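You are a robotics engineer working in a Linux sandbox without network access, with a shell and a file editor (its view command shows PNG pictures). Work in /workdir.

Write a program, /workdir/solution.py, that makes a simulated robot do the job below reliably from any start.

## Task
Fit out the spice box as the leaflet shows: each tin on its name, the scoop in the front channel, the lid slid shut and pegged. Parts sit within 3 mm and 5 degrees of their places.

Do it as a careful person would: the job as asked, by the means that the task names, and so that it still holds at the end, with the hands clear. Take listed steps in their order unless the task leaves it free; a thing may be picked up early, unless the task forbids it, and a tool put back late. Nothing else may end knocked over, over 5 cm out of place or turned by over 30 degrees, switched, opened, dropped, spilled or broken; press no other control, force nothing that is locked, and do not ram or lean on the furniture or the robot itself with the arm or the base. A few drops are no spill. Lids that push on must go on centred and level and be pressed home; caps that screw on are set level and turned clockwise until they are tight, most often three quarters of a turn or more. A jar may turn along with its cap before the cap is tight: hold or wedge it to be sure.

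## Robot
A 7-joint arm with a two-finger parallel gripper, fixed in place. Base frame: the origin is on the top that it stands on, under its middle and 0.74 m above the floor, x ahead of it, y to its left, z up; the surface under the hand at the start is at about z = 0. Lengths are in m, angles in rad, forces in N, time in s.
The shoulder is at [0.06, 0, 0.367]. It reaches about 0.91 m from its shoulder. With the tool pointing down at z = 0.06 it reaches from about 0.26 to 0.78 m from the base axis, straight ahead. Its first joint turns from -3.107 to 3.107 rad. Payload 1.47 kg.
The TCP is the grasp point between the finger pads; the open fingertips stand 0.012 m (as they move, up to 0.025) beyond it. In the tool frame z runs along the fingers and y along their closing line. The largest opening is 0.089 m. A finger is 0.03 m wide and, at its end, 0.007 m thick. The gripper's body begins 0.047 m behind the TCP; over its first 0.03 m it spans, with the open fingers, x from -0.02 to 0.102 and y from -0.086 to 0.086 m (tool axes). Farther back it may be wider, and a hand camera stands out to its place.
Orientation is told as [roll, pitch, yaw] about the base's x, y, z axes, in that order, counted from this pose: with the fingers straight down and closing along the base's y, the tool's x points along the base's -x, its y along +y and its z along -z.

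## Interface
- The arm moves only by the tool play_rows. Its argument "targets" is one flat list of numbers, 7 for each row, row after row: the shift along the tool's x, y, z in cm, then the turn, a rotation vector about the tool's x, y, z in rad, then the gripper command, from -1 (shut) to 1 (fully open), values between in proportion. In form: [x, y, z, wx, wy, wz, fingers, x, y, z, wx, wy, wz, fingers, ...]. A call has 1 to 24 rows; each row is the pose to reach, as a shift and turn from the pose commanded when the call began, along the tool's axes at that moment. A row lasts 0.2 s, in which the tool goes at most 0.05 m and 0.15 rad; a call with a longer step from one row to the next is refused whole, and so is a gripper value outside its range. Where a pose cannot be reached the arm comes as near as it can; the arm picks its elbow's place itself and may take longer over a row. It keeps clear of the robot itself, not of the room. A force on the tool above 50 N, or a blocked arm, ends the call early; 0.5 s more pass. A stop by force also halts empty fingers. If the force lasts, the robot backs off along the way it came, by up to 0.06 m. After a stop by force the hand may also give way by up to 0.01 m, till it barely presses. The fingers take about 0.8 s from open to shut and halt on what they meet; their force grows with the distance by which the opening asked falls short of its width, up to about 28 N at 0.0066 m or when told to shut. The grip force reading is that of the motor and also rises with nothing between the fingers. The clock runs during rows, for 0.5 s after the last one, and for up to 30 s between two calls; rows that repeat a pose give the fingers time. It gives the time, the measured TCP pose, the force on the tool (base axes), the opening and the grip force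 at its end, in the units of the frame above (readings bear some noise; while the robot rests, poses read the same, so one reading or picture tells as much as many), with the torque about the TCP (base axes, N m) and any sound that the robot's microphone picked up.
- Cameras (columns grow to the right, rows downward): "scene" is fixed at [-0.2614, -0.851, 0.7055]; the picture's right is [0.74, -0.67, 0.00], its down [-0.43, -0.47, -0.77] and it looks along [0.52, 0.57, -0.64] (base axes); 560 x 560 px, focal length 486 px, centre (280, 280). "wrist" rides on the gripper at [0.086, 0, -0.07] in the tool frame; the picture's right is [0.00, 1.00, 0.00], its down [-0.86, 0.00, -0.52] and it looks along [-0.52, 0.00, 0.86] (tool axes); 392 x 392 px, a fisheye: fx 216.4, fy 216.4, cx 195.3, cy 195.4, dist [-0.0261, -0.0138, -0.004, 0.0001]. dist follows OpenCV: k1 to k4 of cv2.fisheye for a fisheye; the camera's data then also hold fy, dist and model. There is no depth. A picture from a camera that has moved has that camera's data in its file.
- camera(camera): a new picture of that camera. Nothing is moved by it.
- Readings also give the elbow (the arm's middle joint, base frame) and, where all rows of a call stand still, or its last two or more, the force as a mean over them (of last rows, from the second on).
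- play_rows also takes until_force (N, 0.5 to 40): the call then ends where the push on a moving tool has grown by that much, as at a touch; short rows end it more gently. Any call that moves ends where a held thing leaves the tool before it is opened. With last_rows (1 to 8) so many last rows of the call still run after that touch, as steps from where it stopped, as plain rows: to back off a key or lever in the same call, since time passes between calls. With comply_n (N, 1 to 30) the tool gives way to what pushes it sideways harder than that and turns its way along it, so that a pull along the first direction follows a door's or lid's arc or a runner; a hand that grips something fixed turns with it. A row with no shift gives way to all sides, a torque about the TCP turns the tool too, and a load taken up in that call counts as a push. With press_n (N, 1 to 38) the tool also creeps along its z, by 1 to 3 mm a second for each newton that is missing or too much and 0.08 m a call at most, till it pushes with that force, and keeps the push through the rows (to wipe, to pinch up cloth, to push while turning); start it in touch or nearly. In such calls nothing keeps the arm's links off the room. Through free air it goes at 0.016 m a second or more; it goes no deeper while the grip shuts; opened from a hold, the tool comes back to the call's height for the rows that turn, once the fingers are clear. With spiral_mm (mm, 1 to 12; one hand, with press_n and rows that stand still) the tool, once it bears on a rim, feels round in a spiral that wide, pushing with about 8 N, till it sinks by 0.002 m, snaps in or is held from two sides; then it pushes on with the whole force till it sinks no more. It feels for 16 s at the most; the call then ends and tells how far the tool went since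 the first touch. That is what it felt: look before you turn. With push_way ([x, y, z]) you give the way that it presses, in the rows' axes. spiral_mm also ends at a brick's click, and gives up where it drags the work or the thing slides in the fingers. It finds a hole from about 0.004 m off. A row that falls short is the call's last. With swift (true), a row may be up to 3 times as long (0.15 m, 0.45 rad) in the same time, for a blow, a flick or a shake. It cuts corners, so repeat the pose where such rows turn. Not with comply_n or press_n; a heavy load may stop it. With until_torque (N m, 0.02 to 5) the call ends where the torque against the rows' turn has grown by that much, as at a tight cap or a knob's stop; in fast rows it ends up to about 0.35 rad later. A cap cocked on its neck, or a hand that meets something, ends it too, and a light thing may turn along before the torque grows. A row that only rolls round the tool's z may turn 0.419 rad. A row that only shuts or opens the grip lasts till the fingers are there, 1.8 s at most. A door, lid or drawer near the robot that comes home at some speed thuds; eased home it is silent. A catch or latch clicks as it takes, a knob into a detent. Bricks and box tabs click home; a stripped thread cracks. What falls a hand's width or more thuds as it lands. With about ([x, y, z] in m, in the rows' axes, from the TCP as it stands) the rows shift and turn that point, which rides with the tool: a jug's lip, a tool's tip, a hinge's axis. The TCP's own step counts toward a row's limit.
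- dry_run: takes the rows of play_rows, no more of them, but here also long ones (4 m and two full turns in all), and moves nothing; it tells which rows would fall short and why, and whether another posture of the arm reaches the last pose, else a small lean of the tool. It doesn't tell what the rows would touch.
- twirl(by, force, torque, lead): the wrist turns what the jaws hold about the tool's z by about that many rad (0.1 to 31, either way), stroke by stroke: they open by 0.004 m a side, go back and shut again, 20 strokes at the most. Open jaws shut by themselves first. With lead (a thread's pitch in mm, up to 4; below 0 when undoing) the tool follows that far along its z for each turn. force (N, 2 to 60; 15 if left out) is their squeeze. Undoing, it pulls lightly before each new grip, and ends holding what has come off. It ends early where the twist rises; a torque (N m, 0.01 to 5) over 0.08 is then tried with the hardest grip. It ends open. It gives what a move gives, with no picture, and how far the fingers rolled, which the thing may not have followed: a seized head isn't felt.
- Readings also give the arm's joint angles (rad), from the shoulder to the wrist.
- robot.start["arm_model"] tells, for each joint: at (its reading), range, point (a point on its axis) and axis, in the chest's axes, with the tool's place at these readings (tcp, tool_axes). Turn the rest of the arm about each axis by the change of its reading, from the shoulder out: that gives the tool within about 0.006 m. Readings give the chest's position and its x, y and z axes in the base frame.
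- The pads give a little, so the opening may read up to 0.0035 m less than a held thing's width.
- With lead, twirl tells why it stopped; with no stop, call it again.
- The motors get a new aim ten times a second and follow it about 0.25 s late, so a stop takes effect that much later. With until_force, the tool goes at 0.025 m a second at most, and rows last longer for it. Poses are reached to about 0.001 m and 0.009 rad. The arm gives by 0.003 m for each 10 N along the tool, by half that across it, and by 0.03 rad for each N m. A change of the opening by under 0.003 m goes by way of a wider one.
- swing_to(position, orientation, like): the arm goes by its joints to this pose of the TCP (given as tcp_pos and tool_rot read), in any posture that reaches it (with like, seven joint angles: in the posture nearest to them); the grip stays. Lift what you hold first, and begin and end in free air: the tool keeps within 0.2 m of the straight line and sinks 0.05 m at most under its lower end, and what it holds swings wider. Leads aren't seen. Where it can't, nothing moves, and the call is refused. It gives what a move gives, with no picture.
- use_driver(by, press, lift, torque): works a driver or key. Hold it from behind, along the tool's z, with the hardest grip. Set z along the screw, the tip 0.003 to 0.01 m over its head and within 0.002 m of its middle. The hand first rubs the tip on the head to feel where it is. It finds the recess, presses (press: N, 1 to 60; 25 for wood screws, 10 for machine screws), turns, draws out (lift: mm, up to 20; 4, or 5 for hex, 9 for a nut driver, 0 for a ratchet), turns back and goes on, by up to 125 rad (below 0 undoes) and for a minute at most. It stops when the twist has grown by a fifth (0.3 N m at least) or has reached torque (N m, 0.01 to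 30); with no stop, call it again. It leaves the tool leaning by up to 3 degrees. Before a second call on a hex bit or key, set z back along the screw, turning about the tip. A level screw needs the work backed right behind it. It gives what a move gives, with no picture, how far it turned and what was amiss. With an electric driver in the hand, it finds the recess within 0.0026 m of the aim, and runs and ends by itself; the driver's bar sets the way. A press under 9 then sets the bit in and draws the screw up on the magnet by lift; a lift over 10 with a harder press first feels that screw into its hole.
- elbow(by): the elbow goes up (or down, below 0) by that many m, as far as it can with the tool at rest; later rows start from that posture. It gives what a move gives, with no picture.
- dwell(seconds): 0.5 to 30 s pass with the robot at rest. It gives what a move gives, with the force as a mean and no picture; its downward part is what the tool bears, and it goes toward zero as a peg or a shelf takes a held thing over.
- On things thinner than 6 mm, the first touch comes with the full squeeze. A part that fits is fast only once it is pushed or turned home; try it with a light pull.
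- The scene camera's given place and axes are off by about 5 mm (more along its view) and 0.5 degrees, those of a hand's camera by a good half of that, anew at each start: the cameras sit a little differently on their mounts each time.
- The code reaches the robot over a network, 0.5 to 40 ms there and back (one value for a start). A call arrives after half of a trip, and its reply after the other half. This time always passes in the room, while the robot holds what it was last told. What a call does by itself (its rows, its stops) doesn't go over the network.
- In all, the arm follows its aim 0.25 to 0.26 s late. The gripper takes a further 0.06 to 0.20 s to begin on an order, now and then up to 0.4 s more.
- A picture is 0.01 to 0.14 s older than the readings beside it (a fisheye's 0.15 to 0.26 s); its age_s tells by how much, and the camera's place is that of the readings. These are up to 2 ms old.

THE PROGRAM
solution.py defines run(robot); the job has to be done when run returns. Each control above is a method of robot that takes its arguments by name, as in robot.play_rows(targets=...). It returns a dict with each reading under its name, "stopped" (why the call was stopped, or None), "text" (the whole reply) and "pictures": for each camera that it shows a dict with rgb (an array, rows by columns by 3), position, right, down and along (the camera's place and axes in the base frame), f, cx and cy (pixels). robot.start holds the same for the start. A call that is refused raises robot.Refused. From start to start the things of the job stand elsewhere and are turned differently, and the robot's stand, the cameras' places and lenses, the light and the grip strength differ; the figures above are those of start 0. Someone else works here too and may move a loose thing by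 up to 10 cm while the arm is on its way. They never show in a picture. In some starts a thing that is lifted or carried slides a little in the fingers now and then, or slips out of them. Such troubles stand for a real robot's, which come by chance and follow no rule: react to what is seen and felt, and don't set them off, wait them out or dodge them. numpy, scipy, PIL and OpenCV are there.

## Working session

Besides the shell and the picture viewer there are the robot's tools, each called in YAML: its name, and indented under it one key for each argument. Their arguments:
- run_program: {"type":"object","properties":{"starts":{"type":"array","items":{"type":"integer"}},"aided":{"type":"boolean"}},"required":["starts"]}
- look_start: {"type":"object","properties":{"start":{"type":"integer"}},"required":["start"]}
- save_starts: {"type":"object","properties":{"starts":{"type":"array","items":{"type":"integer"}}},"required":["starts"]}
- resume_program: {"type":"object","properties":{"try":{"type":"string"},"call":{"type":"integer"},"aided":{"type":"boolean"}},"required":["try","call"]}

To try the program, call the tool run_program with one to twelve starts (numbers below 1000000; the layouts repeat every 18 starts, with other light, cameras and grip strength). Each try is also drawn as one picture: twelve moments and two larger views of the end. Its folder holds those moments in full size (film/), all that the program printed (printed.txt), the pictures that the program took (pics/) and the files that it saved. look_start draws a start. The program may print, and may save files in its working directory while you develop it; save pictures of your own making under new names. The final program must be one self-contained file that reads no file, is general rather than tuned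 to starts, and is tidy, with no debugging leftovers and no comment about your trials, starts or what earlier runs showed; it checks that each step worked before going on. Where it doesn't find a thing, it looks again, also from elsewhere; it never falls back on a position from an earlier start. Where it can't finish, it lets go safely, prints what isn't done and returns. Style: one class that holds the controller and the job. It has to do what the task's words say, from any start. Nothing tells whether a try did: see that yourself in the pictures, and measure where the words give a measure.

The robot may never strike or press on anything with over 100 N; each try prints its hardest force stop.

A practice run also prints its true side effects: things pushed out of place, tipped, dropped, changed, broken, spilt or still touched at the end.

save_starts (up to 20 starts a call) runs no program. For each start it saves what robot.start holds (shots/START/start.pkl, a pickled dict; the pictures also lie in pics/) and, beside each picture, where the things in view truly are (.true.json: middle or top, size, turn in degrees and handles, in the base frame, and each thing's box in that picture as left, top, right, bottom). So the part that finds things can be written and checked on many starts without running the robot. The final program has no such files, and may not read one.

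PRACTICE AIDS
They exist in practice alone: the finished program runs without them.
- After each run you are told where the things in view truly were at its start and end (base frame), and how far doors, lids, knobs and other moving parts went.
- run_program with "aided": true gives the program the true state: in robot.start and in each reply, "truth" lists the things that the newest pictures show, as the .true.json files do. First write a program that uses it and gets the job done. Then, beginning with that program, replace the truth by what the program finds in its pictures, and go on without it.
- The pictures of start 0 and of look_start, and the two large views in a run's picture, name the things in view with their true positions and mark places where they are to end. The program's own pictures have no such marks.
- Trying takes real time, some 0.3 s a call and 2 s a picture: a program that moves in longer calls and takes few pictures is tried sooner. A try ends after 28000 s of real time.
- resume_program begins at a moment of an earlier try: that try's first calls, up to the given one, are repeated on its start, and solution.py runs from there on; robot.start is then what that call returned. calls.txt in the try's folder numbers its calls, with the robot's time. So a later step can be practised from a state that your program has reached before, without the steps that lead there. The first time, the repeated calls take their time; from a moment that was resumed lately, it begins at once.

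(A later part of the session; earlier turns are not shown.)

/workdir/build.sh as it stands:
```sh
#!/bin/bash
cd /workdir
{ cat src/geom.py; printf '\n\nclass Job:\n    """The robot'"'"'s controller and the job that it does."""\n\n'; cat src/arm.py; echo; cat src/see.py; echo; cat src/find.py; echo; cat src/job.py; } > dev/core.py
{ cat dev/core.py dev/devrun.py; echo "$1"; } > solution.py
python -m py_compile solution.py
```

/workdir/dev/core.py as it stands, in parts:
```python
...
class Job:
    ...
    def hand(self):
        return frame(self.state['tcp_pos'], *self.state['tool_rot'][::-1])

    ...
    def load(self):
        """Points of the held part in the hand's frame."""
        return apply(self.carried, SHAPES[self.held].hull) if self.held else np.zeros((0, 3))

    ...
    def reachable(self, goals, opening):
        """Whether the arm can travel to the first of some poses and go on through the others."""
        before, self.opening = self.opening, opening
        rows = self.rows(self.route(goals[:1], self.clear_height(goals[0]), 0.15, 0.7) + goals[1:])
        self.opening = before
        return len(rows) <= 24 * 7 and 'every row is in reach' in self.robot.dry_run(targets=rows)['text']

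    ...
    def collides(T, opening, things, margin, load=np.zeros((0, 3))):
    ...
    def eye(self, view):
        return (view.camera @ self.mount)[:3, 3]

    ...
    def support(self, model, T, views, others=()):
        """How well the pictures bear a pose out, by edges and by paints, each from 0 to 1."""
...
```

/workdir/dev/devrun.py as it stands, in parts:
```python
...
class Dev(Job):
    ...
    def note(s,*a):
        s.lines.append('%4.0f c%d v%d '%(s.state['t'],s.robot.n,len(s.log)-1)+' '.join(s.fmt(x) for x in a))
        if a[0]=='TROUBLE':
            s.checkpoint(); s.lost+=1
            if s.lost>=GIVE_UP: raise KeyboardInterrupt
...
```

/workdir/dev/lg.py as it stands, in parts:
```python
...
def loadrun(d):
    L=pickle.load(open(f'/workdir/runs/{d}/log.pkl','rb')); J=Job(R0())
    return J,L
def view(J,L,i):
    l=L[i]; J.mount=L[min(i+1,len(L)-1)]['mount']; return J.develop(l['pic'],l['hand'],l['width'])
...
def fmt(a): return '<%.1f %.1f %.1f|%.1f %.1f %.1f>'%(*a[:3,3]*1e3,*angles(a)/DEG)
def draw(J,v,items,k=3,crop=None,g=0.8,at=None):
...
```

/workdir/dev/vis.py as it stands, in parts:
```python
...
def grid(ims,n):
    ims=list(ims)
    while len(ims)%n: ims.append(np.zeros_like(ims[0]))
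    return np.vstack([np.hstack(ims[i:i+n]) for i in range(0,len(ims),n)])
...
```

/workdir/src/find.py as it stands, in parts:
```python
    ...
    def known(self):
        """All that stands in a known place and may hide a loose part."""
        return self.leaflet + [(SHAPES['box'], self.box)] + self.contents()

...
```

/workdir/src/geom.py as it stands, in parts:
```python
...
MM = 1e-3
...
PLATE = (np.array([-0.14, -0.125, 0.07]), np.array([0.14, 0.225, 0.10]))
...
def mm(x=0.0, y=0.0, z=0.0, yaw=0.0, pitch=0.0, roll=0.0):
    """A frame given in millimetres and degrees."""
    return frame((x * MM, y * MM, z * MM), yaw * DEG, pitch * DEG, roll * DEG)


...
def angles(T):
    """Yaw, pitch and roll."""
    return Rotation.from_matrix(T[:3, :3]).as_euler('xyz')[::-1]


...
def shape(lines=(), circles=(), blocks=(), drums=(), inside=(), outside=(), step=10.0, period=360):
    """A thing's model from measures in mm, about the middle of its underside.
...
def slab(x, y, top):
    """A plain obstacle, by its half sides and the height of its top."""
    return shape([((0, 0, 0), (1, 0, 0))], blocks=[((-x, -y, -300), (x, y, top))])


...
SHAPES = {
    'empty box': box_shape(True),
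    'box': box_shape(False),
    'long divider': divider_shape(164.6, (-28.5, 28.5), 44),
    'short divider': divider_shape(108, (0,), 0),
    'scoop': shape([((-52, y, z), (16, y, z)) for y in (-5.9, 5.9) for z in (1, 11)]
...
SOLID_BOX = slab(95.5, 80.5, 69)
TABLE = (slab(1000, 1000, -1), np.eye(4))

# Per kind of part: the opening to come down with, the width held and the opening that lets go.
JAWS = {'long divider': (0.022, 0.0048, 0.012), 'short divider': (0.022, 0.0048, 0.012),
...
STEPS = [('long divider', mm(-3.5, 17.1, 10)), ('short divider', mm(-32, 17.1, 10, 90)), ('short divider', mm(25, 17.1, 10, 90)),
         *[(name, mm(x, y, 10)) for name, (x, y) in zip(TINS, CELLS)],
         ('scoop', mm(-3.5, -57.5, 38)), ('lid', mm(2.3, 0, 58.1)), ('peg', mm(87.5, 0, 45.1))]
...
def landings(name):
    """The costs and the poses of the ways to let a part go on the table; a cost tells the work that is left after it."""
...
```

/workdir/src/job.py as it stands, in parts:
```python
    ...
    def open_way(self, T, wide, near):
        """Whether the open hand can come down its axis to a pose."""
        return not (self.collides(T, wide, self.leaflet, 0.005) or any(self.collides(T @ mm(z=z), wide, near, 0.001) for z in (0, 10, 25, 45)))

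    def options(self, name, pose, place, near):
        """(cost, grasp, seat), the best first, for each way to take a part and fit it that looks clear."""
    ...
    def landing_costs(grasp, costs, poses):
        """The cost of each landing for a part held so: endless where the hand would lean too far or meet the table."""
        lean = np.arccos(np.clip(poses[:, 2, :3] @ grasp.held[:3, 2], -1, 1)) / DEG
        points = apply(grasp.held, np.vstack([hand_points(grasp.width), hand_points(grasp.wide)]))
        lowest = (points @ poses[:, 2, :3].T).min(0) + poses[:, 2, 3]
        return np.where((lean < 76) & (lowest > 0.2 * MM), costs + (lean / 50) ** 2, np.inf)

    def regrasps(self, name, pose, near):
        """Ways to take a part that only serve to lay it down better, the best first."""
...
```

```bash
cd /workdir && cat dev/devrun.py dev/i1.py dev/lg.py; cat dev/exp2.py; ls runs; du -sh runs; df -h . | tail -1
```

```text
import pickle, traceback, os, warnings
warnings.filterwarnings('ignore',message='Gimbal')
class Proxy:
    def __init__(s,r): s._r=r; s.n=0; s.start=r.start; s.Refused=r.Refused
    def __getattr__(s,k):
        f=getattr(s._r,k)
        def g(**a):
            s.n+=1; return f(**a)
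        return g
class Dev(Job):
    def __init__(s,robot):
        super().__init__(Proxy(robot)); s.log=[]; s.lines=[]; s.points={}; s.lost=0
    def fmt(s,a):
        if isinstance(a,np.ndarray) and a.shape==(4,4): return '<%.1f %.1f %.1f|%.1f %.1f %.1f>'%(*a[:3,3]*1e3,*angles(a)/DEG)
        return str(a)[:300].replace('\n',' ')
    def note(s,*a):
        s.lines.append('%4.0f c%d v%d '%(s.state['t'],s.robot.n,len(s.log)-1)+' '.join(s.fmt(x) for x in a))
        if a[0]=='TROUBLE':
            s.checkpoint(); s.lost+=1
            if s.lost>=GIVE_UP: raise KeyboardInterrupt
    def checkpoint(s):
        s.points[s.robot.n]=dict({k:getattr(s,k) for k in 'opening mount box boards emptied held gripped carried last_seen grasp ceiling'.split()},
            leaf=[T for _,T in s.leaflet],nfit=len(s.fitted),over=[v.src for v in s.overview])
        s.points[s.robot.n].update(emptied=list(s.emptied),parked=list(s.parked),blocked=list(s.blocked))
        s.note('POINT',len(s.fitted))
        if len(s.fitted)>=STOP_AT: raise KeyboardInterrupt
    def restore(s,run,call):
        P=pickle.load(open(f'/workdir/runs/{run}/points.pkl','rb'))[call]
        for k,v in P.items():
            if hasattr(s,k): setattr(s,k,v)
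        s.leaflet=[(SHAPES['leaflet'],T) for T in P['leaf']]; s.fitted=[(SHAPES[n],T) for n,T in STEPS[:P['nfit']]]
        s.overview=[s.dev(l) for l in P['over']]; s.robot.n=call
        if not isinstance(s.boards[0],tuple): s.boards=[(slab(125,130,9),frame(b*(1,1,0),angles(s.box)[0])) for b in s.boards]
    def dev(s,l):
        v=s.develop(l['pic'],l['hand'],l['width']); v.src=l; return v
    def play(s,poses,**o):
        try: return super().play(poses,**o)
        finally:
            st=s.state['stopped']
            if st and 'changed by as much' not in st: s.note('STOP',st,s.hand)
            for k,v in s.state.items():
                if 'sound' in k or 'heard' in k: s.note('SOUND',v)
    def look(s):
        s.state=s.robot.dwell(seconds=0.6); r=s.robot.camera(camera='wrist'); pic=r['pictures']['wrist']
        s.log.append(dict(pic=pic,hand=s.hand,width=s.state['width'],q=s.state['joint angles'],truth=r.get('truth'),held=s.held,carried=s.carried,gripped=s.gripped,box=s.box,mount=s.mount,nfit=len(s.fitted),t=s.state['t']))
        if s.held and r.get('truth'):
            ts=[t for t in r['truth'] if s.held in t['name'] and (s.held!='lid' or 'peg' not in t['name'])]
            if ts:
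                t=min(ts,key=lambda t:np.linalg.norm(np.array(t['centre'])-s.hand[:3,3])); E=s.hand@s.gripped
                c=apply(E,np.array([0,0,t['size'][2]/2]))
                s.note('truth',np.round(s.hand[:3,:3].T@(np.array(t['centre'])-c)*1e3,1),'tilt',t['tilt'],'exp %.0f'%(tilt_of(E)/DEG),'w %.1f'%(s.state['width']*1e3))
        return s.dev(s.log[-1])
GIVE_UP=5; STOP_AT=99; RESUME=None
def run(robot):
    J=Dev(robot)
    try:
        if RESUME:
            J.restore(*RESUME)
            if J.held or J.last_seen is not None or J.hand[2,3]<0.11: J.recover(STEPS[len(J.fitted)][1])
        J.run()
    except KeyboardInterrupt: pass
    except Exception as e:
        J.lines.append(traceback.format_exc()); print('EXC',repr(e)[:200])
    print('fitted',len(J.fitted))
    open('notes.txt','w').write('\n'.join(J.lines)+'\n'); pickle.dump(J.log,open('log.pkl','wb')); pickle.dump(J.points,open('points.pkl','wb'))
exec(open('/workdir/dev/lg.py').read())
import time,warnings; warnings.filterwarnings('ignore',message='Gimbal')
def cases(run):
    J,L=loadrun(run); J.note=lambda *a:0
    for i,l in enumerate(L):
        if l.get('tag',[0])[0]=='wide' and i+3<len(L) and L[i+3].get('tag',[0])[0]=='close':
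            name=l['tag'][1]; p=L[i+1]['tag'][2]
            t=min([t for t in l['truth'] if name in t['name'] and (name!='lid' or 'peg' not in t['name'])],key=lambda t:np.linalg.norm(np.array(t['centre'])[:2]-p[:2]))
            V=[view(J,L,k) for k in range(i,i+4)]
            J.box=l['box']; J.fitted=[]; J.track_box(V[0]); J.state=dict(tcp_pos=V[3].hand[:3,3],tool_rot=angles(V[3].hand)[::-1])
            yield J,name,V,p,t,i,l['tag'][2]
if __name__=='__main__':
  ims=[]
  for run,sel in (('016_start3',(15,)),('016_start8',(15,21,27,39,117,123))):
    for J,name,V,p,t,i,q in cases(run):
        if i not in sel: continue
        m=SHAPES[name]; t0=time.time(); G=J.guesses(name,V[:1],[q],0.17,RESTS[KINDS[name]],J.known(),2); t1=time.time()
        mark,T=J.inspect(name,V[1:],p); t2=time.time()
        print(run,i,name,'guess',[int(1e3*np.linalg.norm((apply(g,m.middle)-t['centre'])[:2])) for g in G],'%.2f'%mark,np.round((apply(T,m.middle)-t['centre'])*1e3,1),'tilt %.0f'%(tilt_of(T)/DEG),t['tilt'],'%.0f %.0fs'%(t1-t0,t2-t1))
        J.fitted=[(SHAPES[n],P) for n,P in STEPS[:0]]
        g=next(J.regrasps(name,T,[TABLE,(SHAPES['box'],J.box)]),None)
        if g: c=J.landing_costs(g,*landings(name)); print('     ',fmt(g.T),fmt(T@g.T),g.width,g.wide,'land %.1f'%c.min(),fmt(landings(name)[1][c.argmin()]@g.held),'%.0fs'%(time.time()-t2))
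import sys; sys.path.insert(0,'/workdir/dev')
import pickle
from vis import grid, gam
exec(open('/workdir/dev/core.py').read())
class R0: start={}
def loadrun(d):
    L=pickle.load(open(f'/workdir/runs/{d}/log.pkl','rb')); J=Job(R0())
    return J,L
def view(J,L,i):
    l=L[i]; J.mount=L[min(i+1,len(L)-1)]['mount']; return J.develop(l['pic'],l['hand'],l['width'])
def tpose(t): return frame([*t['centre'][:2],t['foot_top_z'][0]],np.radians(t['yaw']))
def fmt(a): return '<%.1f %.1f %.1f|%.1f %.1f %.1f>'%(*a[:3,3]*1e3,*angles(a)/DEG)
def draw(J,v,items,k=3,crop=None,g=0.8,at=None):
    im=gam(cv2.resize(v.rgb[:,:,::-1],None,fx=k,fy=k,interpolation=cv2.INTER_CUBIC).clip(0,255),g).copy()
    for m,T in items:
        mid,half=J.edges(m,apply(inv(T),J.eye(v))); ok=J.in_sight(v,apply(T,mid))
        for p,o in zip((J.project(v,apply(T,mid))+.5)*k-.5,ok): cv2.circle(im,(int(p[0]*8),int(p[1]*8)),8,(0,255,0) if o else (0,0,255),-1,cv2.LINE_AA,3)
    if crop:
        c=((J.project(v,apply(items[0][1],items[0][0].mid)).mean(0) if at is None else np.array(at))*k).astype(int); im=cv2.copyMakeBorder(im,*[2000]*4,0); im=im[c[1]+2000-crop:c[1]+2000+crop,c[0]+2000-crop:c[0]+2000+crop]
    return im
class Dropper(Dev):
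    left=None
    def play(s,poses,**o):
        if s.held and s.left is not None and not o:
            if s.left<len(poses)-1:
                k=s.left; s.left=None; rows=s.rows(poses[:k+2])
                for j in (k,k+1): rows[7*j+6]=2*(s.state['width']+0.012)/OPEN-1
                s.state=s.robot.play_rows(targets=rows); s.opening=s.state['width']; s.held=None
                raise Trouble('dropped')
            s.left=max(0,s.left-len(poses))
        return super().play(poses,**o)
    def look(s):
        if s.held and s.left is not None:
            s.left=0; s.play([s.hand]*2)
        return super().look()
def run(robot):
    J=Dropper(robot); rng=np.random.default_rng(int(abs(robot.start['truth'][0]['centre'][0])*1e4+SEED)); 
    try:
        J.prepare()
        for name,place in STEPS:
            drop=rng.random()<(PDIV if 'divider' in name else 0.85)
            J.left=int(rng.integers(5,34)) if drop else None
            J.last_seen=None
            try: J.fit_part(name,place)
            except Trouble as e:
                J.note('FAIL',name,e); J.left=None; J.recover(place)
                p=J.hand[:3,3]*(1,1,0)
                J.look_at(p,angles(J.hand)[0],0.25,5); J.log[-1]['tag']=('wide',name,p)
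                ts=[t for t in J.log[-1]['truth'] if name in t['name'] and (name!='lid' or 'peg' not in t['name'])]
                if not ts: J.note('NOT SEEN',name); continue
                t=min(ts,key=lambda t:np.linalg.norm(np.array(t['centre'])[:2]-p[:2]))
                J.note('LANDED',name,t['centre'],'tilt',t['tilt'],t['foot_top_z'],'from',np.round(p,3))
                p=np.r_[np.array(t['centre'][:2])+rng.normal(0,0.008,2),0.02]
                try:
                    for turn,slant,h in ((180,3,0.17),(110,27,0.14),(250,27,0.14)):
                        J.look_at(p,bearing(p)+turn*DEG,h,slant); J.log[-1]['tag']=('close',name,p)
                except Trouble as e: J.note('FAIL',e)
    except Exception as e:
        J.lines.append(traceback.format_exc()); print('EXC',repr(e)[:200])
    open('notes.txt','w').write('\n'.join(J.lines)+'\n'); pickle.dump(J.log,open('log.pkl','wb'))
SEED=1; PDIV=0.6
002_start5
003_start0
004_start0
005_start0
006_start9
007_start9
008_start9
009_start9
010_start18
010_start20
011_start19
011_start21
011_start22
011_start23
011_start24
011_start25
011_start26
011_start27
012_start28
012_start29
012_start30
012_start31
012_start32
012_start33
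012_start34
012_start35
013_start11
013_start9
014_start9
015_start16
015_start2
015_start7
015_start9
016_start1
016_start3
016_start4
016_start8
017_start0
017_start1
018_start0
018_start1
018_start4
019_start0
019_start1
020_start0
967M	runs
/dev/vda        252G  2.4G   79G   3% /
```

```bash
cd /workdir && grep -n POINT runs/019_start0/notes.txt runs/019_start1/notes.txt | head -40; ./build.sh "GIVE_UP=3; RESUME=('019_start0',448)"; ls runs/019_start0
```

```text
runs/019_start0/notes.txt:1:  81 c52 v12 POINT 0
runs/019_start0/notes.txt:12: 149 c101 v16 POINT 1
runs/019_start0/notes.txt:23: 216 c150 v20 POINT 2
runs/019_start0/notes.txt:34: 286 c200 v24 POINT 3
runs/019_start0/notes.txt:44: 335 c238 v28 POINT 4
runs/019_start0/notes.txt:54: 391 c284 v32 POINT 5
runs/019_start0/notes.txt:64: 448 c326 v36 POINT 6
runs/019_start0/notes.txt:74: 496 c362 v40 POINT 7
runs/019_start0/notes.txt:84: 549 c405 v44 POINT 8
runs/019_start0/notes.txt:94: 610 c448 v48 POINT 9
runs/019_start0/notes.txt:100: 623 c505 v50 POINT 9
runs/019_start0/notes.txt:106: 648 c552 v52 POINT 9
runs/019_start0/notes.txt:112: 671 c622 v54 POINT 9
runs/019_start1/notes.txt:1:  74 c47 v12 POINT 0
runs/019_start1/notes.txt:13: 145 c93 v16 POINT 1
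runs/019_start1/notes.txt:24: 206 c133 v20 POINT 2
runs/019_start1/notes.txt:35: 266 c173 v24 POINT 3
runs/019_start1/notes.txt:45: 313 c210 v28 POINT 4
runs/019_start1/notes.txt:55: 364 c252 v32 POINT 5
runs/019_start1/notes.txt:65: 412 c290 v36 POINT 6
runs/019_start1/notes.txt:75: 457 c325 v40 POINT 7
runs/019_start1/notes.txt:85: 500 c360 v44 POINT 8
runs/019_start1/notes.txt:95: 543 c393 v48 POINT 9
runs/019_start1/notes.txt:105: 586 c428 v52 POINT 10
runs/019_start1/notes.txt:141: 692 c508 v65 POINT 11
runs/019_start1/notes.txt:154: 773 c559 v71 POINT 11
runs/019_start1/notes.txt:159: 784 c569 v74 POINT 11
runs/019_start1/notes.txt:167: 843 c611 v84 POINT 11
calls.txt
film
film.png
log.pkl
notes.txt
pics
points.pkl
printed.txt
solution.py
```

resume_program:
  try: "019_start0"
  call: 448
  aided: true

```text
start 0: the program ran to its end; ended at 610 s after 0 calls; force stops 0; side effects: none; picture: runs/021_start0/film.png
truly, at the start (base frame, m): spice box middle [0.28, -0.307, 0.035], turned -90.0 degrees; long divider middle [0.301, -0.572, 0.032], turned -90.0 degrees; short divider middle [0.361, -0.502, 0.032], turned -90.0 degrees; short divider middle [0.36, -0.642, 0.032], turned -90.0 degrees; turmeric tin middle [0.25, -0.016, 0.033], turned -70.0 degrees; chilli tin middle [0.341, -0.092, 0.033], turned -88.0 degrees; cumin tin middle [0.244, 0.066, 0.033], turned -79.0 degrees; kokum tin middle [0.335, -0.01, 0.033], turned -97.0 degrees; salt tin middle [0.248, -0.112, 0.033], turned -107.0 degrees; coriander tin middle [0.329, 0.072, 0.033], turned -106.0 degrees; spice scoop middle [0.165, -0.022, 0.022], turned -86.0 degrees; sliding lid middle [0.164, -0.547, 0.024], turned -90.0 degrees; lid peg middle [0.155,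 -0.681, 0.029], turned -90.0 degrees; spice box leaflet middle [0.566, -0.187, 0.133], turned -94.0 degrees; tin board middle [0.26, -0.015, 0.008], turned -86.0 degrees
truly, at the end (base frame, m): spice box middle [0.281, -0.307, 0.035], turned -90.0 degrees; long divider middle [0.297, -0.304, 0.032], turned -90.0 degrees; short divider middle [0.298, -0.332, 0.032], turned 0.0 degrees; short divider middle [0.298, -0.276, 0.032], turned 0.0 degrees; turmeric tin middle [0.326, -0.247, 0.033], turned -85.0 degrees; chilli tin middle [0.324, -0.305, 0.033], turned -94.0 degrees; cumin tin middle [0.326, -0.362, 0.033], turned -85.0 degrees; kokum tin middle [0.269, -0.247, 0.033], turned -93.0 degrees; salt tin middle [0.269, -0.305, 0.033], turned -83.0 degrees; coriander tin middle [0.27, -0.36, 0.033], turned -94.0 degrees; spice scoop middle [0.165, -0.022, 0.022], turned -86.0 degrees; sliding lid middle [0.164, -0.547, 0.024], turned -90.0 degrees; lid peg middle [0.155, -0.681, 0.029], turned -90.0 degrees; divider board middle [0.236, -0.572, 0.016], turned -90.0 degrees; tin board middle [0.26, -0.015, 0.008], turned -86.0 degrees; spice box leaflet middle [0.566, -0.187, 0.133], turned -94.0 degrees
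EXC ValueError('operands could not be broadcast together with shapes (3,) (2,) ')
fitted 9
```

```bash
cd /workdir; cat runs/021_start0/notes.txt
```

```text
 610 c448 v-1 POINT 9
Traceback (most recent call last):
  File "solution.py", line 1612, in run
    J.run()
    ~~~~~^^
  File "solution.py", line 1547, in run
    if not self.persist(lambda: self.fit_part(name, place), place):
           ~~~~~~~~~~~~^^^^^^^^^^^^^^^^^^^^^^^^^^^^^^^^^^^^^^^^^^^
  File "solution.py", line 1529, in persist
    action()
    ~~~~~~^^
  File "solution.py", line 1547, in <lambda>
    if not self.persist(lambda: self.fit_part(name, place), place):
                                ~~~~~~~~~~~~~^^^^^^^^^^^^^
  File "solution.py", line 1494, in fit_part
    seat = self.fetch(name, place)
  File "solution.py", line 1236, in fetch
    pose, views = self.find(name)
                  ~~~~~~~~~^^^^^^
  File "solution.py", line 936, in find
    for guess, fallen in self.leads(name):
                         ~~~~~~~~~~^^^^^^
  File "solution.py", line 926, in leads
    yield from ((T, False) for T in self.guesses(name, self.overview, middles, 0.3, ways[:1 + (name == 'peg')], others, 2, self.emptied))
                                    ~~~~~~~~~~~~^^^^^^^^^^^^^^^^^^^^^^^^^^^^^^^^^^^^^^^^^^^^^^^^^^^^^^^^^^^^^^^^^^^^^^^^^^^^^^^^^^^^^^^^
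  File "solution.py", line 910, in guesses
    if len(out) < most and all(np.linalg.norm((middle - p)[:2]) > 0.025 for p in seen):
                           ~~~^^^^^^^^^^^^^^^^^^^^^^^^^^^^^^^^^^^^^^^^^^^^^^^^^^^^^^^^
  File "solution.py", line 910, in <genexpr>
    if len(out) < most and all(np.linalg.norm((middle - p)[:2]) > 0.025 for p in seen):
                                               ~~~~~~~^~~
ValueError: operands could not be broadcast together with shapes (3,) (2,) 
```

```bash
cd /workdir && python - <<'E'
s=open('dev/devrun.py').read()
s=s.replace("        if not isinstance(s.boards[0],tuple)","        s.emptied=[np.r_[p[:2],0] for p in s.emptied]\n        if not isinstance(s.boards[0],tuple)")
open('dev/devrun.py','w').write(s)
E
./build.sh "GIVE_UP=3; RESUME=('019_start0',448)"; pip list 2>/dev/null | grep -i -E "flake|lint|ruff"
```

```text
(no output)
```

resume_program:
  try: "019_start0"
  call: 448
  aided: true

```text
start 0: the program ran to its end; ended at 676 s after 467 calls; force stops 0; side effects: none; picture: runs/022_start0/film.png
truly, at the start (base frame, m): spice box middle [0.28, -0.307, 0.035], turned -90.0 degrees; long divider middle [0.301, -0.572, 0.032], turned -90.0 degrees; short divider middle [0.361, -0.502, 0.032], turned -90.0 degrees; short divider middle [0.36, -0.642, 0.032], turned -90.0 degrees; turmeric tin middle [0.25, -0.016, 0.033], turned -70.0 degrees; chilli tin middle [0.341, -0.092, 0.033], turned -88.0 degrees; cumin tin middle [0.244, 0.066, 0.033], turned -79.0 degrees; kokum tin middle [0.335, -0.01, 0.033], turned -97.0 degrees; salt tin middle [0.248, -0.112, 0.033], turned -107.0 degrees; coriander tin middle [0.329, 0.072, 0.033], turned -106.0 degrees; spice scoop middle [0.165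, -0.022, 0.022], turned -86.0 degrees; sliding lid middle [0.164, -0.547, 0.024], turned -90.0 degrees; lid peg middle [0.155, -0.681, 0.029], turned -90.0 degrees; spice box leaflet middle [0.566, -0.187, 0.133], turned -94.0 degrees; tin board middle [0.26, -0.015, 0.008], turned -86.0 degrees
truly, at the end (base frame, m): spice box middle [0.281, -0.307, 0.035], turned -90.0 degrees; long divider middle [0.297, -0.304, 0.032], turned -90.0 degrees; short divider middle [0.298, -0.332, 0.032], turned 0.0 degrees; short divider middle [0.298, -0.276, 0.032], turned 0.0 degrees; turmeric tin middle [0.326, -0.247, 0.033], turned -85.0 degrees; chilli tin middle [0.324, -0.305, 0.033], turned -94.0 degrees; cumin tin middle [0.326, -0.362, 0.033], turned -85.0 degrees; kokum tin middle [0.269, -0.247, 0.033], turned -93.0 degrees; salt tin middle [0.269, -0.305, 0.033], turned -83.0 degrees; coriander tin middle [0.27, -0.36, 0.033], turned -94.0 degrees; spice scoop middle [0.165, -0.022, 0.022], turned -86.0 degrees; sliding lid middle [0.164, -0.547, 0.024], turned -90.0 degrees; lid peg middle [0.155, -0.681, 0.029], turned -90.0 degrees; tin board middle [0.26, -0.015, 0.008], turned -86.0 degrees; spice box leaflet middle [0.566, -0.187, 0.133], turned -94.0 degrees
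Mishap: found no way to take the scoop.
Mishap: found no way to take the scoop.
Mishap: found no way to take the scoop.
fitted 9
```

```bash
cd /workdir && cat runs/022_start0/notes.txt | cut -c1-200 | head -70
```

```text
 610 c448 v-1 POINT 9
 610 c448 v-1 guess scoop 0.41 <163.0 -21.0 10.0|-84.9 0.0 0.0>
 610 c448 v-1 guess scoop 0.27 <370.0 -291.0 10.0|89.0 0.0 0.0>
 620 c451 v0 spot scoop 0.47 <163.5 -22.7 16.0|-87.8 0.0 0.0>
 620 c453 v0 regrasp 1.4 <-17.2 0.0 22.9|180.0 20.0 0.0> 0.012 0.024
 620 c454 v0 regrasp 1.4 <-17.2 0.0 22.9|0.0 -20.0 0.0> 0.012 0.024
 620 c455 v0 regrasp 1.5 <-21.5 0.0 24.2|180.0 30.0 0.0> 0.012 0.024
 620 c456 v0 regrasp 1.5 <-13.1 -0.0 25.6|180.0 30.0 0.0> 0.012 0.024
 620 c457 v0 regrasp 1.5 <-21.5 0.0 24.2|0.0 -30.0 0.0> 0.012 0.024
 620 c458 v0 regrasp 1.6 <-13.1 0.0 25.6|0.0 -30.0 0.0> 0.012 0.024
 620 c459 v0 regrasp 1.7 <-4.8 0.0 22.9|180.0 -20.0 0.0> 0.012 0.024
 620 c460 v0 regrasp 1.7 <-18.2 0.0 25.7|180.0 20.0 0.0> 0.012 0.024
 620 c461 v0 regrasp 1.7 <-4.8 0.0 22.9|0.0 20.0 0.0> 0.012 0.024
 620 c462 v0 regrasp 1.8 <-9.6 -0.0 25.7|180.0 20.0 0.0> 0.012 0.024
 620 c463 v0 regrasp 1.8 <-18.2 0.0 25.7|0.0 -20.0 0.0> 0.012 0.024
 620 c464 v0 regrasp 1.8 <-22.2 0.0 25.4|180.0 30.0 0.0> 0.012 0.024
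 620 c465 v0 regrasp 1.8 <-9.6 0.0 25.7|0.0 -20.0 0.0> 0.012 0.024
 620 c466 v0 regrasp 1.8 <-22.2 0.0 25.4|0.0 -30.0 0.0> 0.012 0.024
 620 c467 v0 regrasp 1.9 <-10.4 0.0 31.1|180.0 -30.0 0.0> 0.012 0.024
 620 c468 v0 regrasp 1.9 <-11.6 -0.0 31.1|180.0 30.0 0.0> 0.012 0.024
 620 c469 v0 regrasp 2.0 <-11.6 0.0 31.1|0.0 -30.0 0.0> 0.012 0.024
 620 c470 v0 regrasp 2.0 <-10.4 0.0 31.1|0.0 30.0 0.0> 0.012 0.024
 620 c471 v0 regrasp 2.0 <-17.2 0.0 22.9|180.0 20.0 0.0> 0.012 0.0185
 620 c472 v0 regrasp 2.0 <-11.0 5.8 26.2|180.0 0.0 16.0> 0.012 0.0263
 620 c473 v0 regrasp 2.0 <-0.5 0.0 24.2|180.0 -30.0 0.0> 0.012 0.024
 620 c474 v0 regrasp 2.0 <-8.9 0.0 25.6|180.0 -30.0 0.0> 0.012 0.024
 620 c475 v0 regrasp 2.0 <-16.4 -0.0 24.9|180.0 40.0 0.0> 0.012 0.024
 620 c476 v0 regrasp 2.0 <-3.8 0.0 25.7|180.0 -20.0 0.0> 0.012 0.024
 620 c477 v0 regrasp 2.0 <-12.4 0.0 25.7|180.0 -20.0 0.0> 0.012 0.024
 620 c478 v0 regrasp 2.0 <-17.2 0.0 22.9|0.0 -20.0 0.0> 0.012 0.0185
 620 c479 v0 regrasp 2.0 <-14.1 0.0 23.7|180.0 10.0 0.0> 0.012 0.024
 620 c480 v0 regrasp 2.0 <-16.4 0.0 24.9|0.0 -40.0 0.0> 0.012 0.024
 620 c481 v0 regrasp 2.1 <-4.2 0.0 22.9|180.0 20.0 0.0> 0.012 0.024
 620 c482 v0 regrasp 2.1 <-11.0 5.8 26.2|0.0 0.0 -16.0> 0.012 0.0263
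 620 c483 v0 regrasp 2.1 <-18.7 0.0 27.0|180.0 20.0 0.0> 0.012 0.024
 620 c484 v0 regrasp 2.1 <-8.9 0.0 25.6|0.0 30.0 0.0> 0.012 0.024
 620 c485 v0 regrasp 2.1 <-31.2 0.0 22.9|0.0 -20.0 0.0> 0.012 0.024
 620 c486 v0 regrasp 2.1 <-12.4 0.0 25.7|0.0 20.0 0.0> 0.012 0.024
 620 c487 v0 regrasp 2.1 <-14.1 0.0 23.7|0.0 -10.0 0.0> 0.012 0.024
 620 c488 v0 regrasp 2.1 <-3.8 0.0 25.7|0.0 20.0 0.0> 0.012 0.024
 620 c489 v0 regrasp 2.1 <-31.2 0.0 22.9|180.0 20.0 0.0> 0.012 0.024
 620 c490 v0 regrasp 2.1 <-18.7 0.0 27.0|0.0 -20.0 0.0> 0.012 0.024
 620 c491 v0 regrasp 2.1 <-0.5 0.0 24.2|0.0 30.0 0.0> 0.012 0.024
 620 c492 v0 regrasp 2.1 <-7.1 6.1 27.2|177.2 -9.6 16.2> 0.012 0.0263
 620 c493 v0 regrasp 2.1 <-21.5 0.0 24.2|180.0 30.0 0.0> 0.012 0.0185
 620 c494 v0 regrasp 2.1 <-13.1 -0.0 25.6|180.0 30.0 0.0> 0.012 0.0185
 620 c495 v0 regrasp 2.1 <-14.8 0.0 30.8|180.0 -20.0 0.0> 0.012 0.024
 620 c496 v0 regrasp 2.1 <-21.5 0.0 24.2|0.0 -30.0 0.0> 0.012 0.0185
 620 c497 v0 regrasp 2.1 <-4.2 0.0 22.9|0.0 -20.0 0.0> 0.012 0.024
 620 c498 v0 regrasp 2.2 <-14.9 6.1 27.2|-177.2 9.6 16.2> 0.012 0.0263
 620 c499 v0 regrasp 2.2 <-7.1 6.1 27.2|-2.8 9.6 -16.2> 0.012 0.0263
 620 c500 v0 regrasp 2.2 <-8.5 0.0 24.2|180.0 30.0 0.0> 0.012 0.024
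 620 c501 v0 regrasp 2.2 <-0.1 -0.0 25.6|180.0 30.0 0.0> 0.012 0.024
 620 c502 v0 regrasp 2.2 <-7.2 -0.0 30.8|180.0 20.0 0.0> 0.012 0.024
 620 c503 v0 regrasp 2.2 <-14.8 0.0 30.8|0.0 20.0 0.0> 0.012 0.024
 620 c504 v0 regrasp 2.2 <-13.1 0.0 25.6|0.0 -30.0 0.0> 0.012 0.0185
 620 c505 v0 regrasp 2.2 <-7.9 0.0 23.7|180.0 -10.0 0.0> 0.012 0.024
 620 c506 v0 regrasp 2.2 <-11.0 -5.8 26.2|180.0 0.0 -16.0> 0.012 0.0263
 620 c507 v0 regrasp 2.2 <-14.6 5.7 25.9|-177.2 9.6 16.2> 0.012 0.0263
 620 c508 v0 regrasp 2.2 <-11.0 9.8 26.1|180.0 0.0 26.0> 0.012 0.0273
 620 c509 v0 regrasp 2.2 <-11.0 -9.8 26.1|180.0 0.0 -26.0> 0.012 0.0273
 620 c510 v0 regrasp 2.2 <-35.5 0.0 24.2|0.0 -30.0 0.0> 0.012 0.024
 620 c511 v0 regrasp 2.2 <-27.1 0.0 25.6|0.0 -30.0 0.0> 0.012 0.024
 620 c512 v0 regrasp 2.2 <-27.1 -0.0 25.6|180.0 30.0 0.0> 0.012 0.024
 620 c513 v0 regrasp 2.2 <-14.9 6.1 27.2|2.8 -9.6 -16.2> 0.012 0.0263
 620 c514 v0 regrasp 2.2 <-8.5 0.0 24.2|0.0 -30.0 0.0> 0.012 0.024
 620 c515 v0 regrasp 2.2 <8.2 0.0 22.9|180.0 -20.0 0.0> 0.012 0.024
 620 c516 v0 regrasp 2.3 <-11.0 -5.8 26.2|0.0 0.0 16.0> 0.012 0.0263
 620 c517 v0 regrasp 2.3 <-7.2 0.0 30.8|0.0 -20.0 0.0> 0.012 0.024
 620 c518 v0 regrasp 2.3 <-7.9 0.0 23.7|0.0 10.0 0.0> 0.012 0.024
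```

```bash
cd /workdir && python - <<'E'
s=open('src/geom.py').read()
s=s.replace("TABLE = (slab(1000, 1000, -1), np.eye(4))\n","TABLE = (slab(1000, 1000, -1), np.eye(4))\nROBOT = (shape([((0, 0, 0), (1, 0, 0))], blocks=[np.array(PLATE) / MM]), np.eye(4))\n")
open('src/geom.py','w').write(s)
s=open('src/job.py').read()
s=s.replace("return not (self.collides(T, wide, self.leaflet, 0.005) or","return not (self.collides(T, wide, self.leaflet + [ROBOT], 0.005) or")
open('src/job.py','w').write(s)
E
./build.sh "GIVE_UP=2; RESUME=('019_start0',448)"
cat > dev/t1.py <<'E'
exec(open('/workdir/dev/lg.py').read())
import time,warnings; warnings.filterwarnings('ignore',message='Gimbal')
J,L=loadrun('022_start0'); J.note=lambda *a:0
P=pickle.load(open('runs/022_start0/points.pkl','rb'))[448]
J.box=P['box']; J.boards=P['boards']; J.leaflet=[(SHAPES['leaflet'],T) for T in P['leaf']]
V=view(J,L,0); J.state=dict(tcp_pos=V.hand[:3,3],tool_rot=angles(V.hand)[::-1])
T=mm(163.5,-22.7,16,-87.8)
t0=time.time()
print(len(J.options('scoop',T,STEPS[9][1],[TABLE]+J.boards)))
for g in islice(J.regrasps('scoop',T,[TABLE]+J.boards),12):
    c=J.landing_costs(g,*landings('scoop')); print(fmt(g.T),fmt(T@g.T),g.wide,'%.1f'%c.min(),fmt(landings('scoop')[1][c.argmin()]),'%.1f'%(time.time()-t0))
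E
python dev/t1.py
```

```text
0
<-11.0 11.9 25.0|180.0 0.0 32.0> <174.9 -11.3 41.0|92.2 0.0 32.0> 0.0221 0.0 <-0.0 -0.0 0.0|0.0 0.0 0.0> 5.9
<-11.0 11.9 25.0|0.0 0.0 -32.0> <174.9 -11.3 41.0|-87.8 0.0 -32.0> 0.0221 0.0 <-0.0 -0.0 0.0|0.0 0.0 0.0> 6.1
<2.0 11.9 25.0|180.0 0.0 32.0> <175.4 -24.2 41.0|92.2 0.0 32.0> 0.0221 0.0 <-0.0 -0.0 0.0|0.0 0.0 0.0> 7.8
<-25.0 11.9 25.0|180.0 0.0 32.0> <174.4 2.7 41.0|92.2 0.0 32.0> 0.0221 0.0 <-0.0 -0.0 0.0|0.0 0.0 0.0> 8.0
<-25.0 11.9 25.0|0.0 0.0 -32.0> <174.4 2.7 41.0|-87.8 0.0 -32.0> 0.0221 0.0 <-0.0 -0.0 0.0|0.0 0.0 0.0> 8.0
<2.0 11.9 25.0|0.0 0.0 -32.0> <175.4 -24.2 41.0|-87.8 0.0 -32.0> 0.0221 0.0 <-0.0 -0.0 0.0|0.0 0.0 0.0> 8.2
<-40.0 11.9 25.0|0.0 0.0 -32.0> <173.8 17.7 41.0|-87.8 0.0 -32.0> 0.0221 0.0 <-0.0 -0.0 0.0|0.0 0.0 0.0> 10.1
<-40.0 11.9 25.0|180.0 0.0 32.0> <173.8 17.7 41.0|92.2 0.0 32.0> 0.0221 0.0 <-0.0 -0.0 0.0|0.0 0.0 0.0> 10.2
```

resume_program:
  try: "019_start0"
  call: 448
  aided: true

```text
start 0: the program ran to its end; ended at 655 s after 18 calls; force stops 0; side effects: none; picture: runs/023_start0/film.png
truly, at the start (base frame, m): spice box middle [0.28, -0.307, 0.035], turned -90.0 degrees; long divider middle [0.301, -0.572, 0.032], turned -90.0 degrees; short divider middle [0.361, -0.502, 0.032], turned -90.0 degrees; short divider middle [0.36, -0.642, 0.032], turned -90.0 degrees; turmeric tin middle [0.25, -0.016, 0.033], turned -70.0 degrees; chilli tin middle [0.341, -0.092, 0.033], turned -88.0 degrees; cumin tin middle [0.244, 0.066, 0.033], turned -79.0 degrees; kokum tin middle [0.335, -0.01, 0.033], turned -97.0 degrees; salt tin middle [0.248, -0.112, 0.033], turned -107.0 degrees; coriander tin middle [0.329, 0.072, 0.033], turned -106.0 degrees; spice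 scoop middle [0.165, -0.022, 0.022], turned -86.0 degrees; sliding lid middle [0.164, -0.547, 0.024], turned -90.0 degrees; lid peg middle [0.155, -0.681, 0.029], turned -90.0 degrees; spice box leaflet middle [0.566, -0.187, 0.133], turned -94.0 degrees; tin board middle [0.26, -0.015, 0.008], turned -86.0 degrees
truly, at the end (base frame, m): spice box middle [0.281, -0.307, 0.035], turned -90.0 degrees; long divider middle [0.297, -0.304, 0.032], turned -90.0 degrees; short divider middle [0.298, -0.332, 0.032], turned 0.0 degrees; short divider middle [0.298, -0.276, 0.032], turned 0.0 degrees; turmeric tin middle [0.326, -0.247, 0.033], turned -85.0 degrees; chilli tin middle [0.324, -0.305, 0.033], turned -94.0 degrees; cumin tin middle [0.326, -0.362, 0.033], turned -85.0 degrees; kokum tin middle [0.269, -0.247, 0.033], turned -93.0 degrees; salt tin middle [0.269, -0.305, 0.033], turned -83.0 degrees; coriander tin middle [0.27, -0.36, 0.033], turned -94.0 degrees; spice scoop middle [0.165, -0.022, 0.022], turned -86.0 degrees; sliding lid middle [0.164, -0.547, 0.024], turned -90.0 degrees; lid peg middle [0.155, -0.681, 0.029], turned -90.0 degrees; tin board middle [0.26, -0.015, 0.008], turned -86.0 degrees; spice box leaflet middle [0.566, -0.187, 0.133], turned -94.0 degrees
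Mishap: found no way to take the scoop.
Mishap: found no way to take the scoop.
fitted 9
```

```bash
cd /workdir && python - <<'E'
s=open('dev/devrun.py').read()
s=s.replace("            s.n+=1; return f(**a)\n","            s.n+=1; r=f(**a)\n            if k=='dry_run': s.dry=(len(a['targets'])//7,r['text'])\n            return r\n")
s=s.replace("    def look(s):\n","""    def reachable(s,goals,opening):
        s.robot.dry=None; ok=super().reachable(goals,opening)
        if not ok: s.note('UNREACH',goals[-2],s.robot.dry)
        return ok
    def look(s):
""",1)
s=s.replace("[:300]","[:420]")
open('dev/devrun.py','w').write(s)
E
./build.sh "GIVE_UP=1; RESUME=('019_start0',448)"; cat runs/023_start0/notes.txt | cut -c1-200 | head -20
```

```text
 610 c448 v-1 POINT 9
 610 c448 v-1 guess scoop 0.41 <163.0 -21.0 10.0|-84.9 0.0 0.0>
 610 c448 v-1 guess scoop 0.27 <370.0 -291.0 10.0|89.0 0.0 0.0>
 620 c452 v0 spot scoop 0.45 <163.4 -22.6 16.0|-88.1 0.0 0.0>
 620 c452 v0 spot scoop 0.7 <150.6 -26.8 11.7|-89.0 3.5 -33.2>
 620 c452 v0 TROUBLE found no way to take the scoop
 620 c452 v0 POINT 9
 636 c454 v0 guess scoop 0.41 <163.0 -21.0 10.0|-84.9 0.0 0.0>
 636 c454 v0 guess scoop 0.27 <370.0 -291.0 10.0|89.0 0.0 0.0>
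 642 c458 v1 spot scoop 0.56 <163.5 -22.5 16.0|-87.9 0.0 0.0>
 642 c458 v1 regrasp 3.2 <-11.0 11.9 25.0|180.0 0.0 32.0> 0.012 0.0221
 642 c459 v1 regrasp 3.2 <-11.0 11.9 25.0|0.0 0.0 -32.0> 0.012 0.0221
 642 c460 v1 regrasp 3.8 <2.0 11.9 25.0|180.0 0.0 32.0> 0.012 0.0221
 642 c461 v1 regrasp 3.9 <-25.0 11.9 25.0|180.0 0.0 32.0> 0.012 0.0221
 642 c462 v1 regrasp 3.9 <-25.0 11.9 25.0|0.0 0.0 -32.0> 0.012 0.0221
 642 c463 v1 regrasp 3.9 <2.0 11.9 25.0|0.0 0.0 -32.0> 0.012 0.0221
 642 c464 v1 regrasp 4.6 <-40.0 11.9 25.0|0.0 0.0 -32.0> 0.012 0.0221
 642 c465 v1 regrasp 4.7 <-40.0 11.9 25.0|180.0 0.0 32.0> 0.012 0.0221
 642 c466 v1 TROUBLE found no way to take the scoop
 642 c466 v1 POINT 9
```

resume_program:
  try: "019_start0"
  call: 448

```text
start 0: the program ran to its end; ended at 619 s after 3 calls; force stops 0; side effects: none; picture: runs/024_start0/film.png
truly, at the start (base frame, m): spice box middle [0.28, -0.307, 0.035], turned -90.0 degrees; long divider middle [0.301, -0.572, 0.032], turned -90.0 degrees; short divider middle [0.361, -0.502, 0.032], turned -90.0 degrees; short divider middle [0.36, -0.642, 0.032], turned -90.0 degrees; turmeric tin middle [0.25, -0.016, 0.033], turned -70.0 degrees; chilli tin middle [0.341, -0.092, 0.033], turned -88.0 degrees; cumin tin middle [0.244, 0.066, 0.033], turned -79.0 degrees; kokum tin middle [0.335, -0.01, 0.033], turned -97.0 degrees; salt tin middle [0.248, -0.112, 0.033], turned -107.0 degrees; coriander tin middle [0.329, 0.072, 0.033], turned -106.0 degrees; spice scoop middle [0.165, -0.022, 0.022], turned -86.0 degrees; sliding lid middle [0.164, -0.547, 0.024], turned -90.0 degrees; lid peg middle [0.155, -0.681, 0.029], turned -90.0 degrees; spice box leaflet middle [0.566, -0.187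, 0.133], turned -94.0 degrees; tin board middle [0.26, -0.015, 0.008], turned -86.0 degrees
truly, at the end (base frame, m): spice box middle [0.281, -0.307, 0.035], turned -90.0 degrees; long divider middle [0.297, -0.304, 0.032], turned -90.0 degrees; short divider middle [0.298, -0.332, 0.032], turned 0.0 degrees; short divider middle [0.298, -0.276, 0.032], turned 0.0 degrees; turmeric tin middle [0.326, -0.247, 0.033], turned -85.0 degrees; chilli tin middle [0.324, -0.305, 0.033], turned -94.0 degrees; cumin tin middle [0.326, -0.362, 0.033], turned -85.0 degrees; kokum tin middle [0.269, -0.247, 0.033], turned -93.0 degrees; salt tin middle [0.269, -0.305, 0.033], turned -83.0 degrees; coriander tin middle [0.27, -0.36, 0.033], turned -94.0 degrees; spice scoop middle [0.165, -0.022, 0.022], turned -86.0 degrees; sliding lid middle [0.164, -0.547, 0.024], turned -90.0 degrees; lid peg middle [0.155, -0.681, 0.029], turned -90.0 degrees; tin board middle [0.26, -0.015, 0.008], turned -86.0 degrees; spice box leaflet middle [0.566, -0.187, 0.133], turned -94.0 degrees
Mishap: found no way to take the scoop.
fitted 9
```

```bash
cd /workdir && cat runs/024_start0/notes.txt | cut -c1-520 | head -20
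```

```text
 610 c448 v-1 POINT 9
 610 c448 v-1 guess scoop 0.41 <163.0 -21.0 10.0|-84.9 0.0 0.0>
 610 c448 v-1 guess scoop 0.27 <370.0 -291.0 10.0|89.0 0.0 0.0>
 619 c451 v0 spot scoop 0.42 <163.4 -22.7 16.0|-88.1 0.0 0.0>
 619 c451 v0 spot scoop 0.64 <152.3 -22.9 13.3|-86.6 1.8 -29.7>
 619 c451 v0 TROUBLE found no way to take the scoop
 619 c451 v0 POINT 9
```

```bash
cd /workdir && cat > dev/t1.py <<'E'
exec(open('/workdir/dev/lg.py').read())
import time,warnings; warnings.filterwarnings('ignore',message='Gimbal')
J,L=loadrun('023_start0'); J.note=lambda *a:0
P=pickle.load(open('runs/023_start0/points.pkl','rb'))[448]
J.box=P['box']; J.boards=P['boards']; J.leaflet=[(SHAPES['leaflet'],T) for T in P['leaf']]
m=SHAPES['scoop']; ims=[]
for k in (0,1):
    V=view(J,L,k); print(fmt(V.hand))
    for T in (mm(165,-22,16,-86),mm(150.6,-26.8,11.7,-89,3.5,-33.2)):
        print(J.support(m,T,[V],J.known()))
        ims.append(draw(J,V,[(m,T)],k=4,crop=380,g=0.55))
cv2.imwrite('v/a.png',grid(ims,2))
E
python dev/t1.py
```

```text
<291.1 67.9 150.5|94.9 0.1 0.1>
(np.float32(0.60409814), np.float32(0.6278926))
(np.float32(0.8429789), np.float32(0.93334496))
<291.9 68.3 149.6|95.2 0.1 -0.3>
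(np.float32(0.71028554), np.float32(0.6413076))
(np.float32(0.875), np.float32(0.9816874))
```

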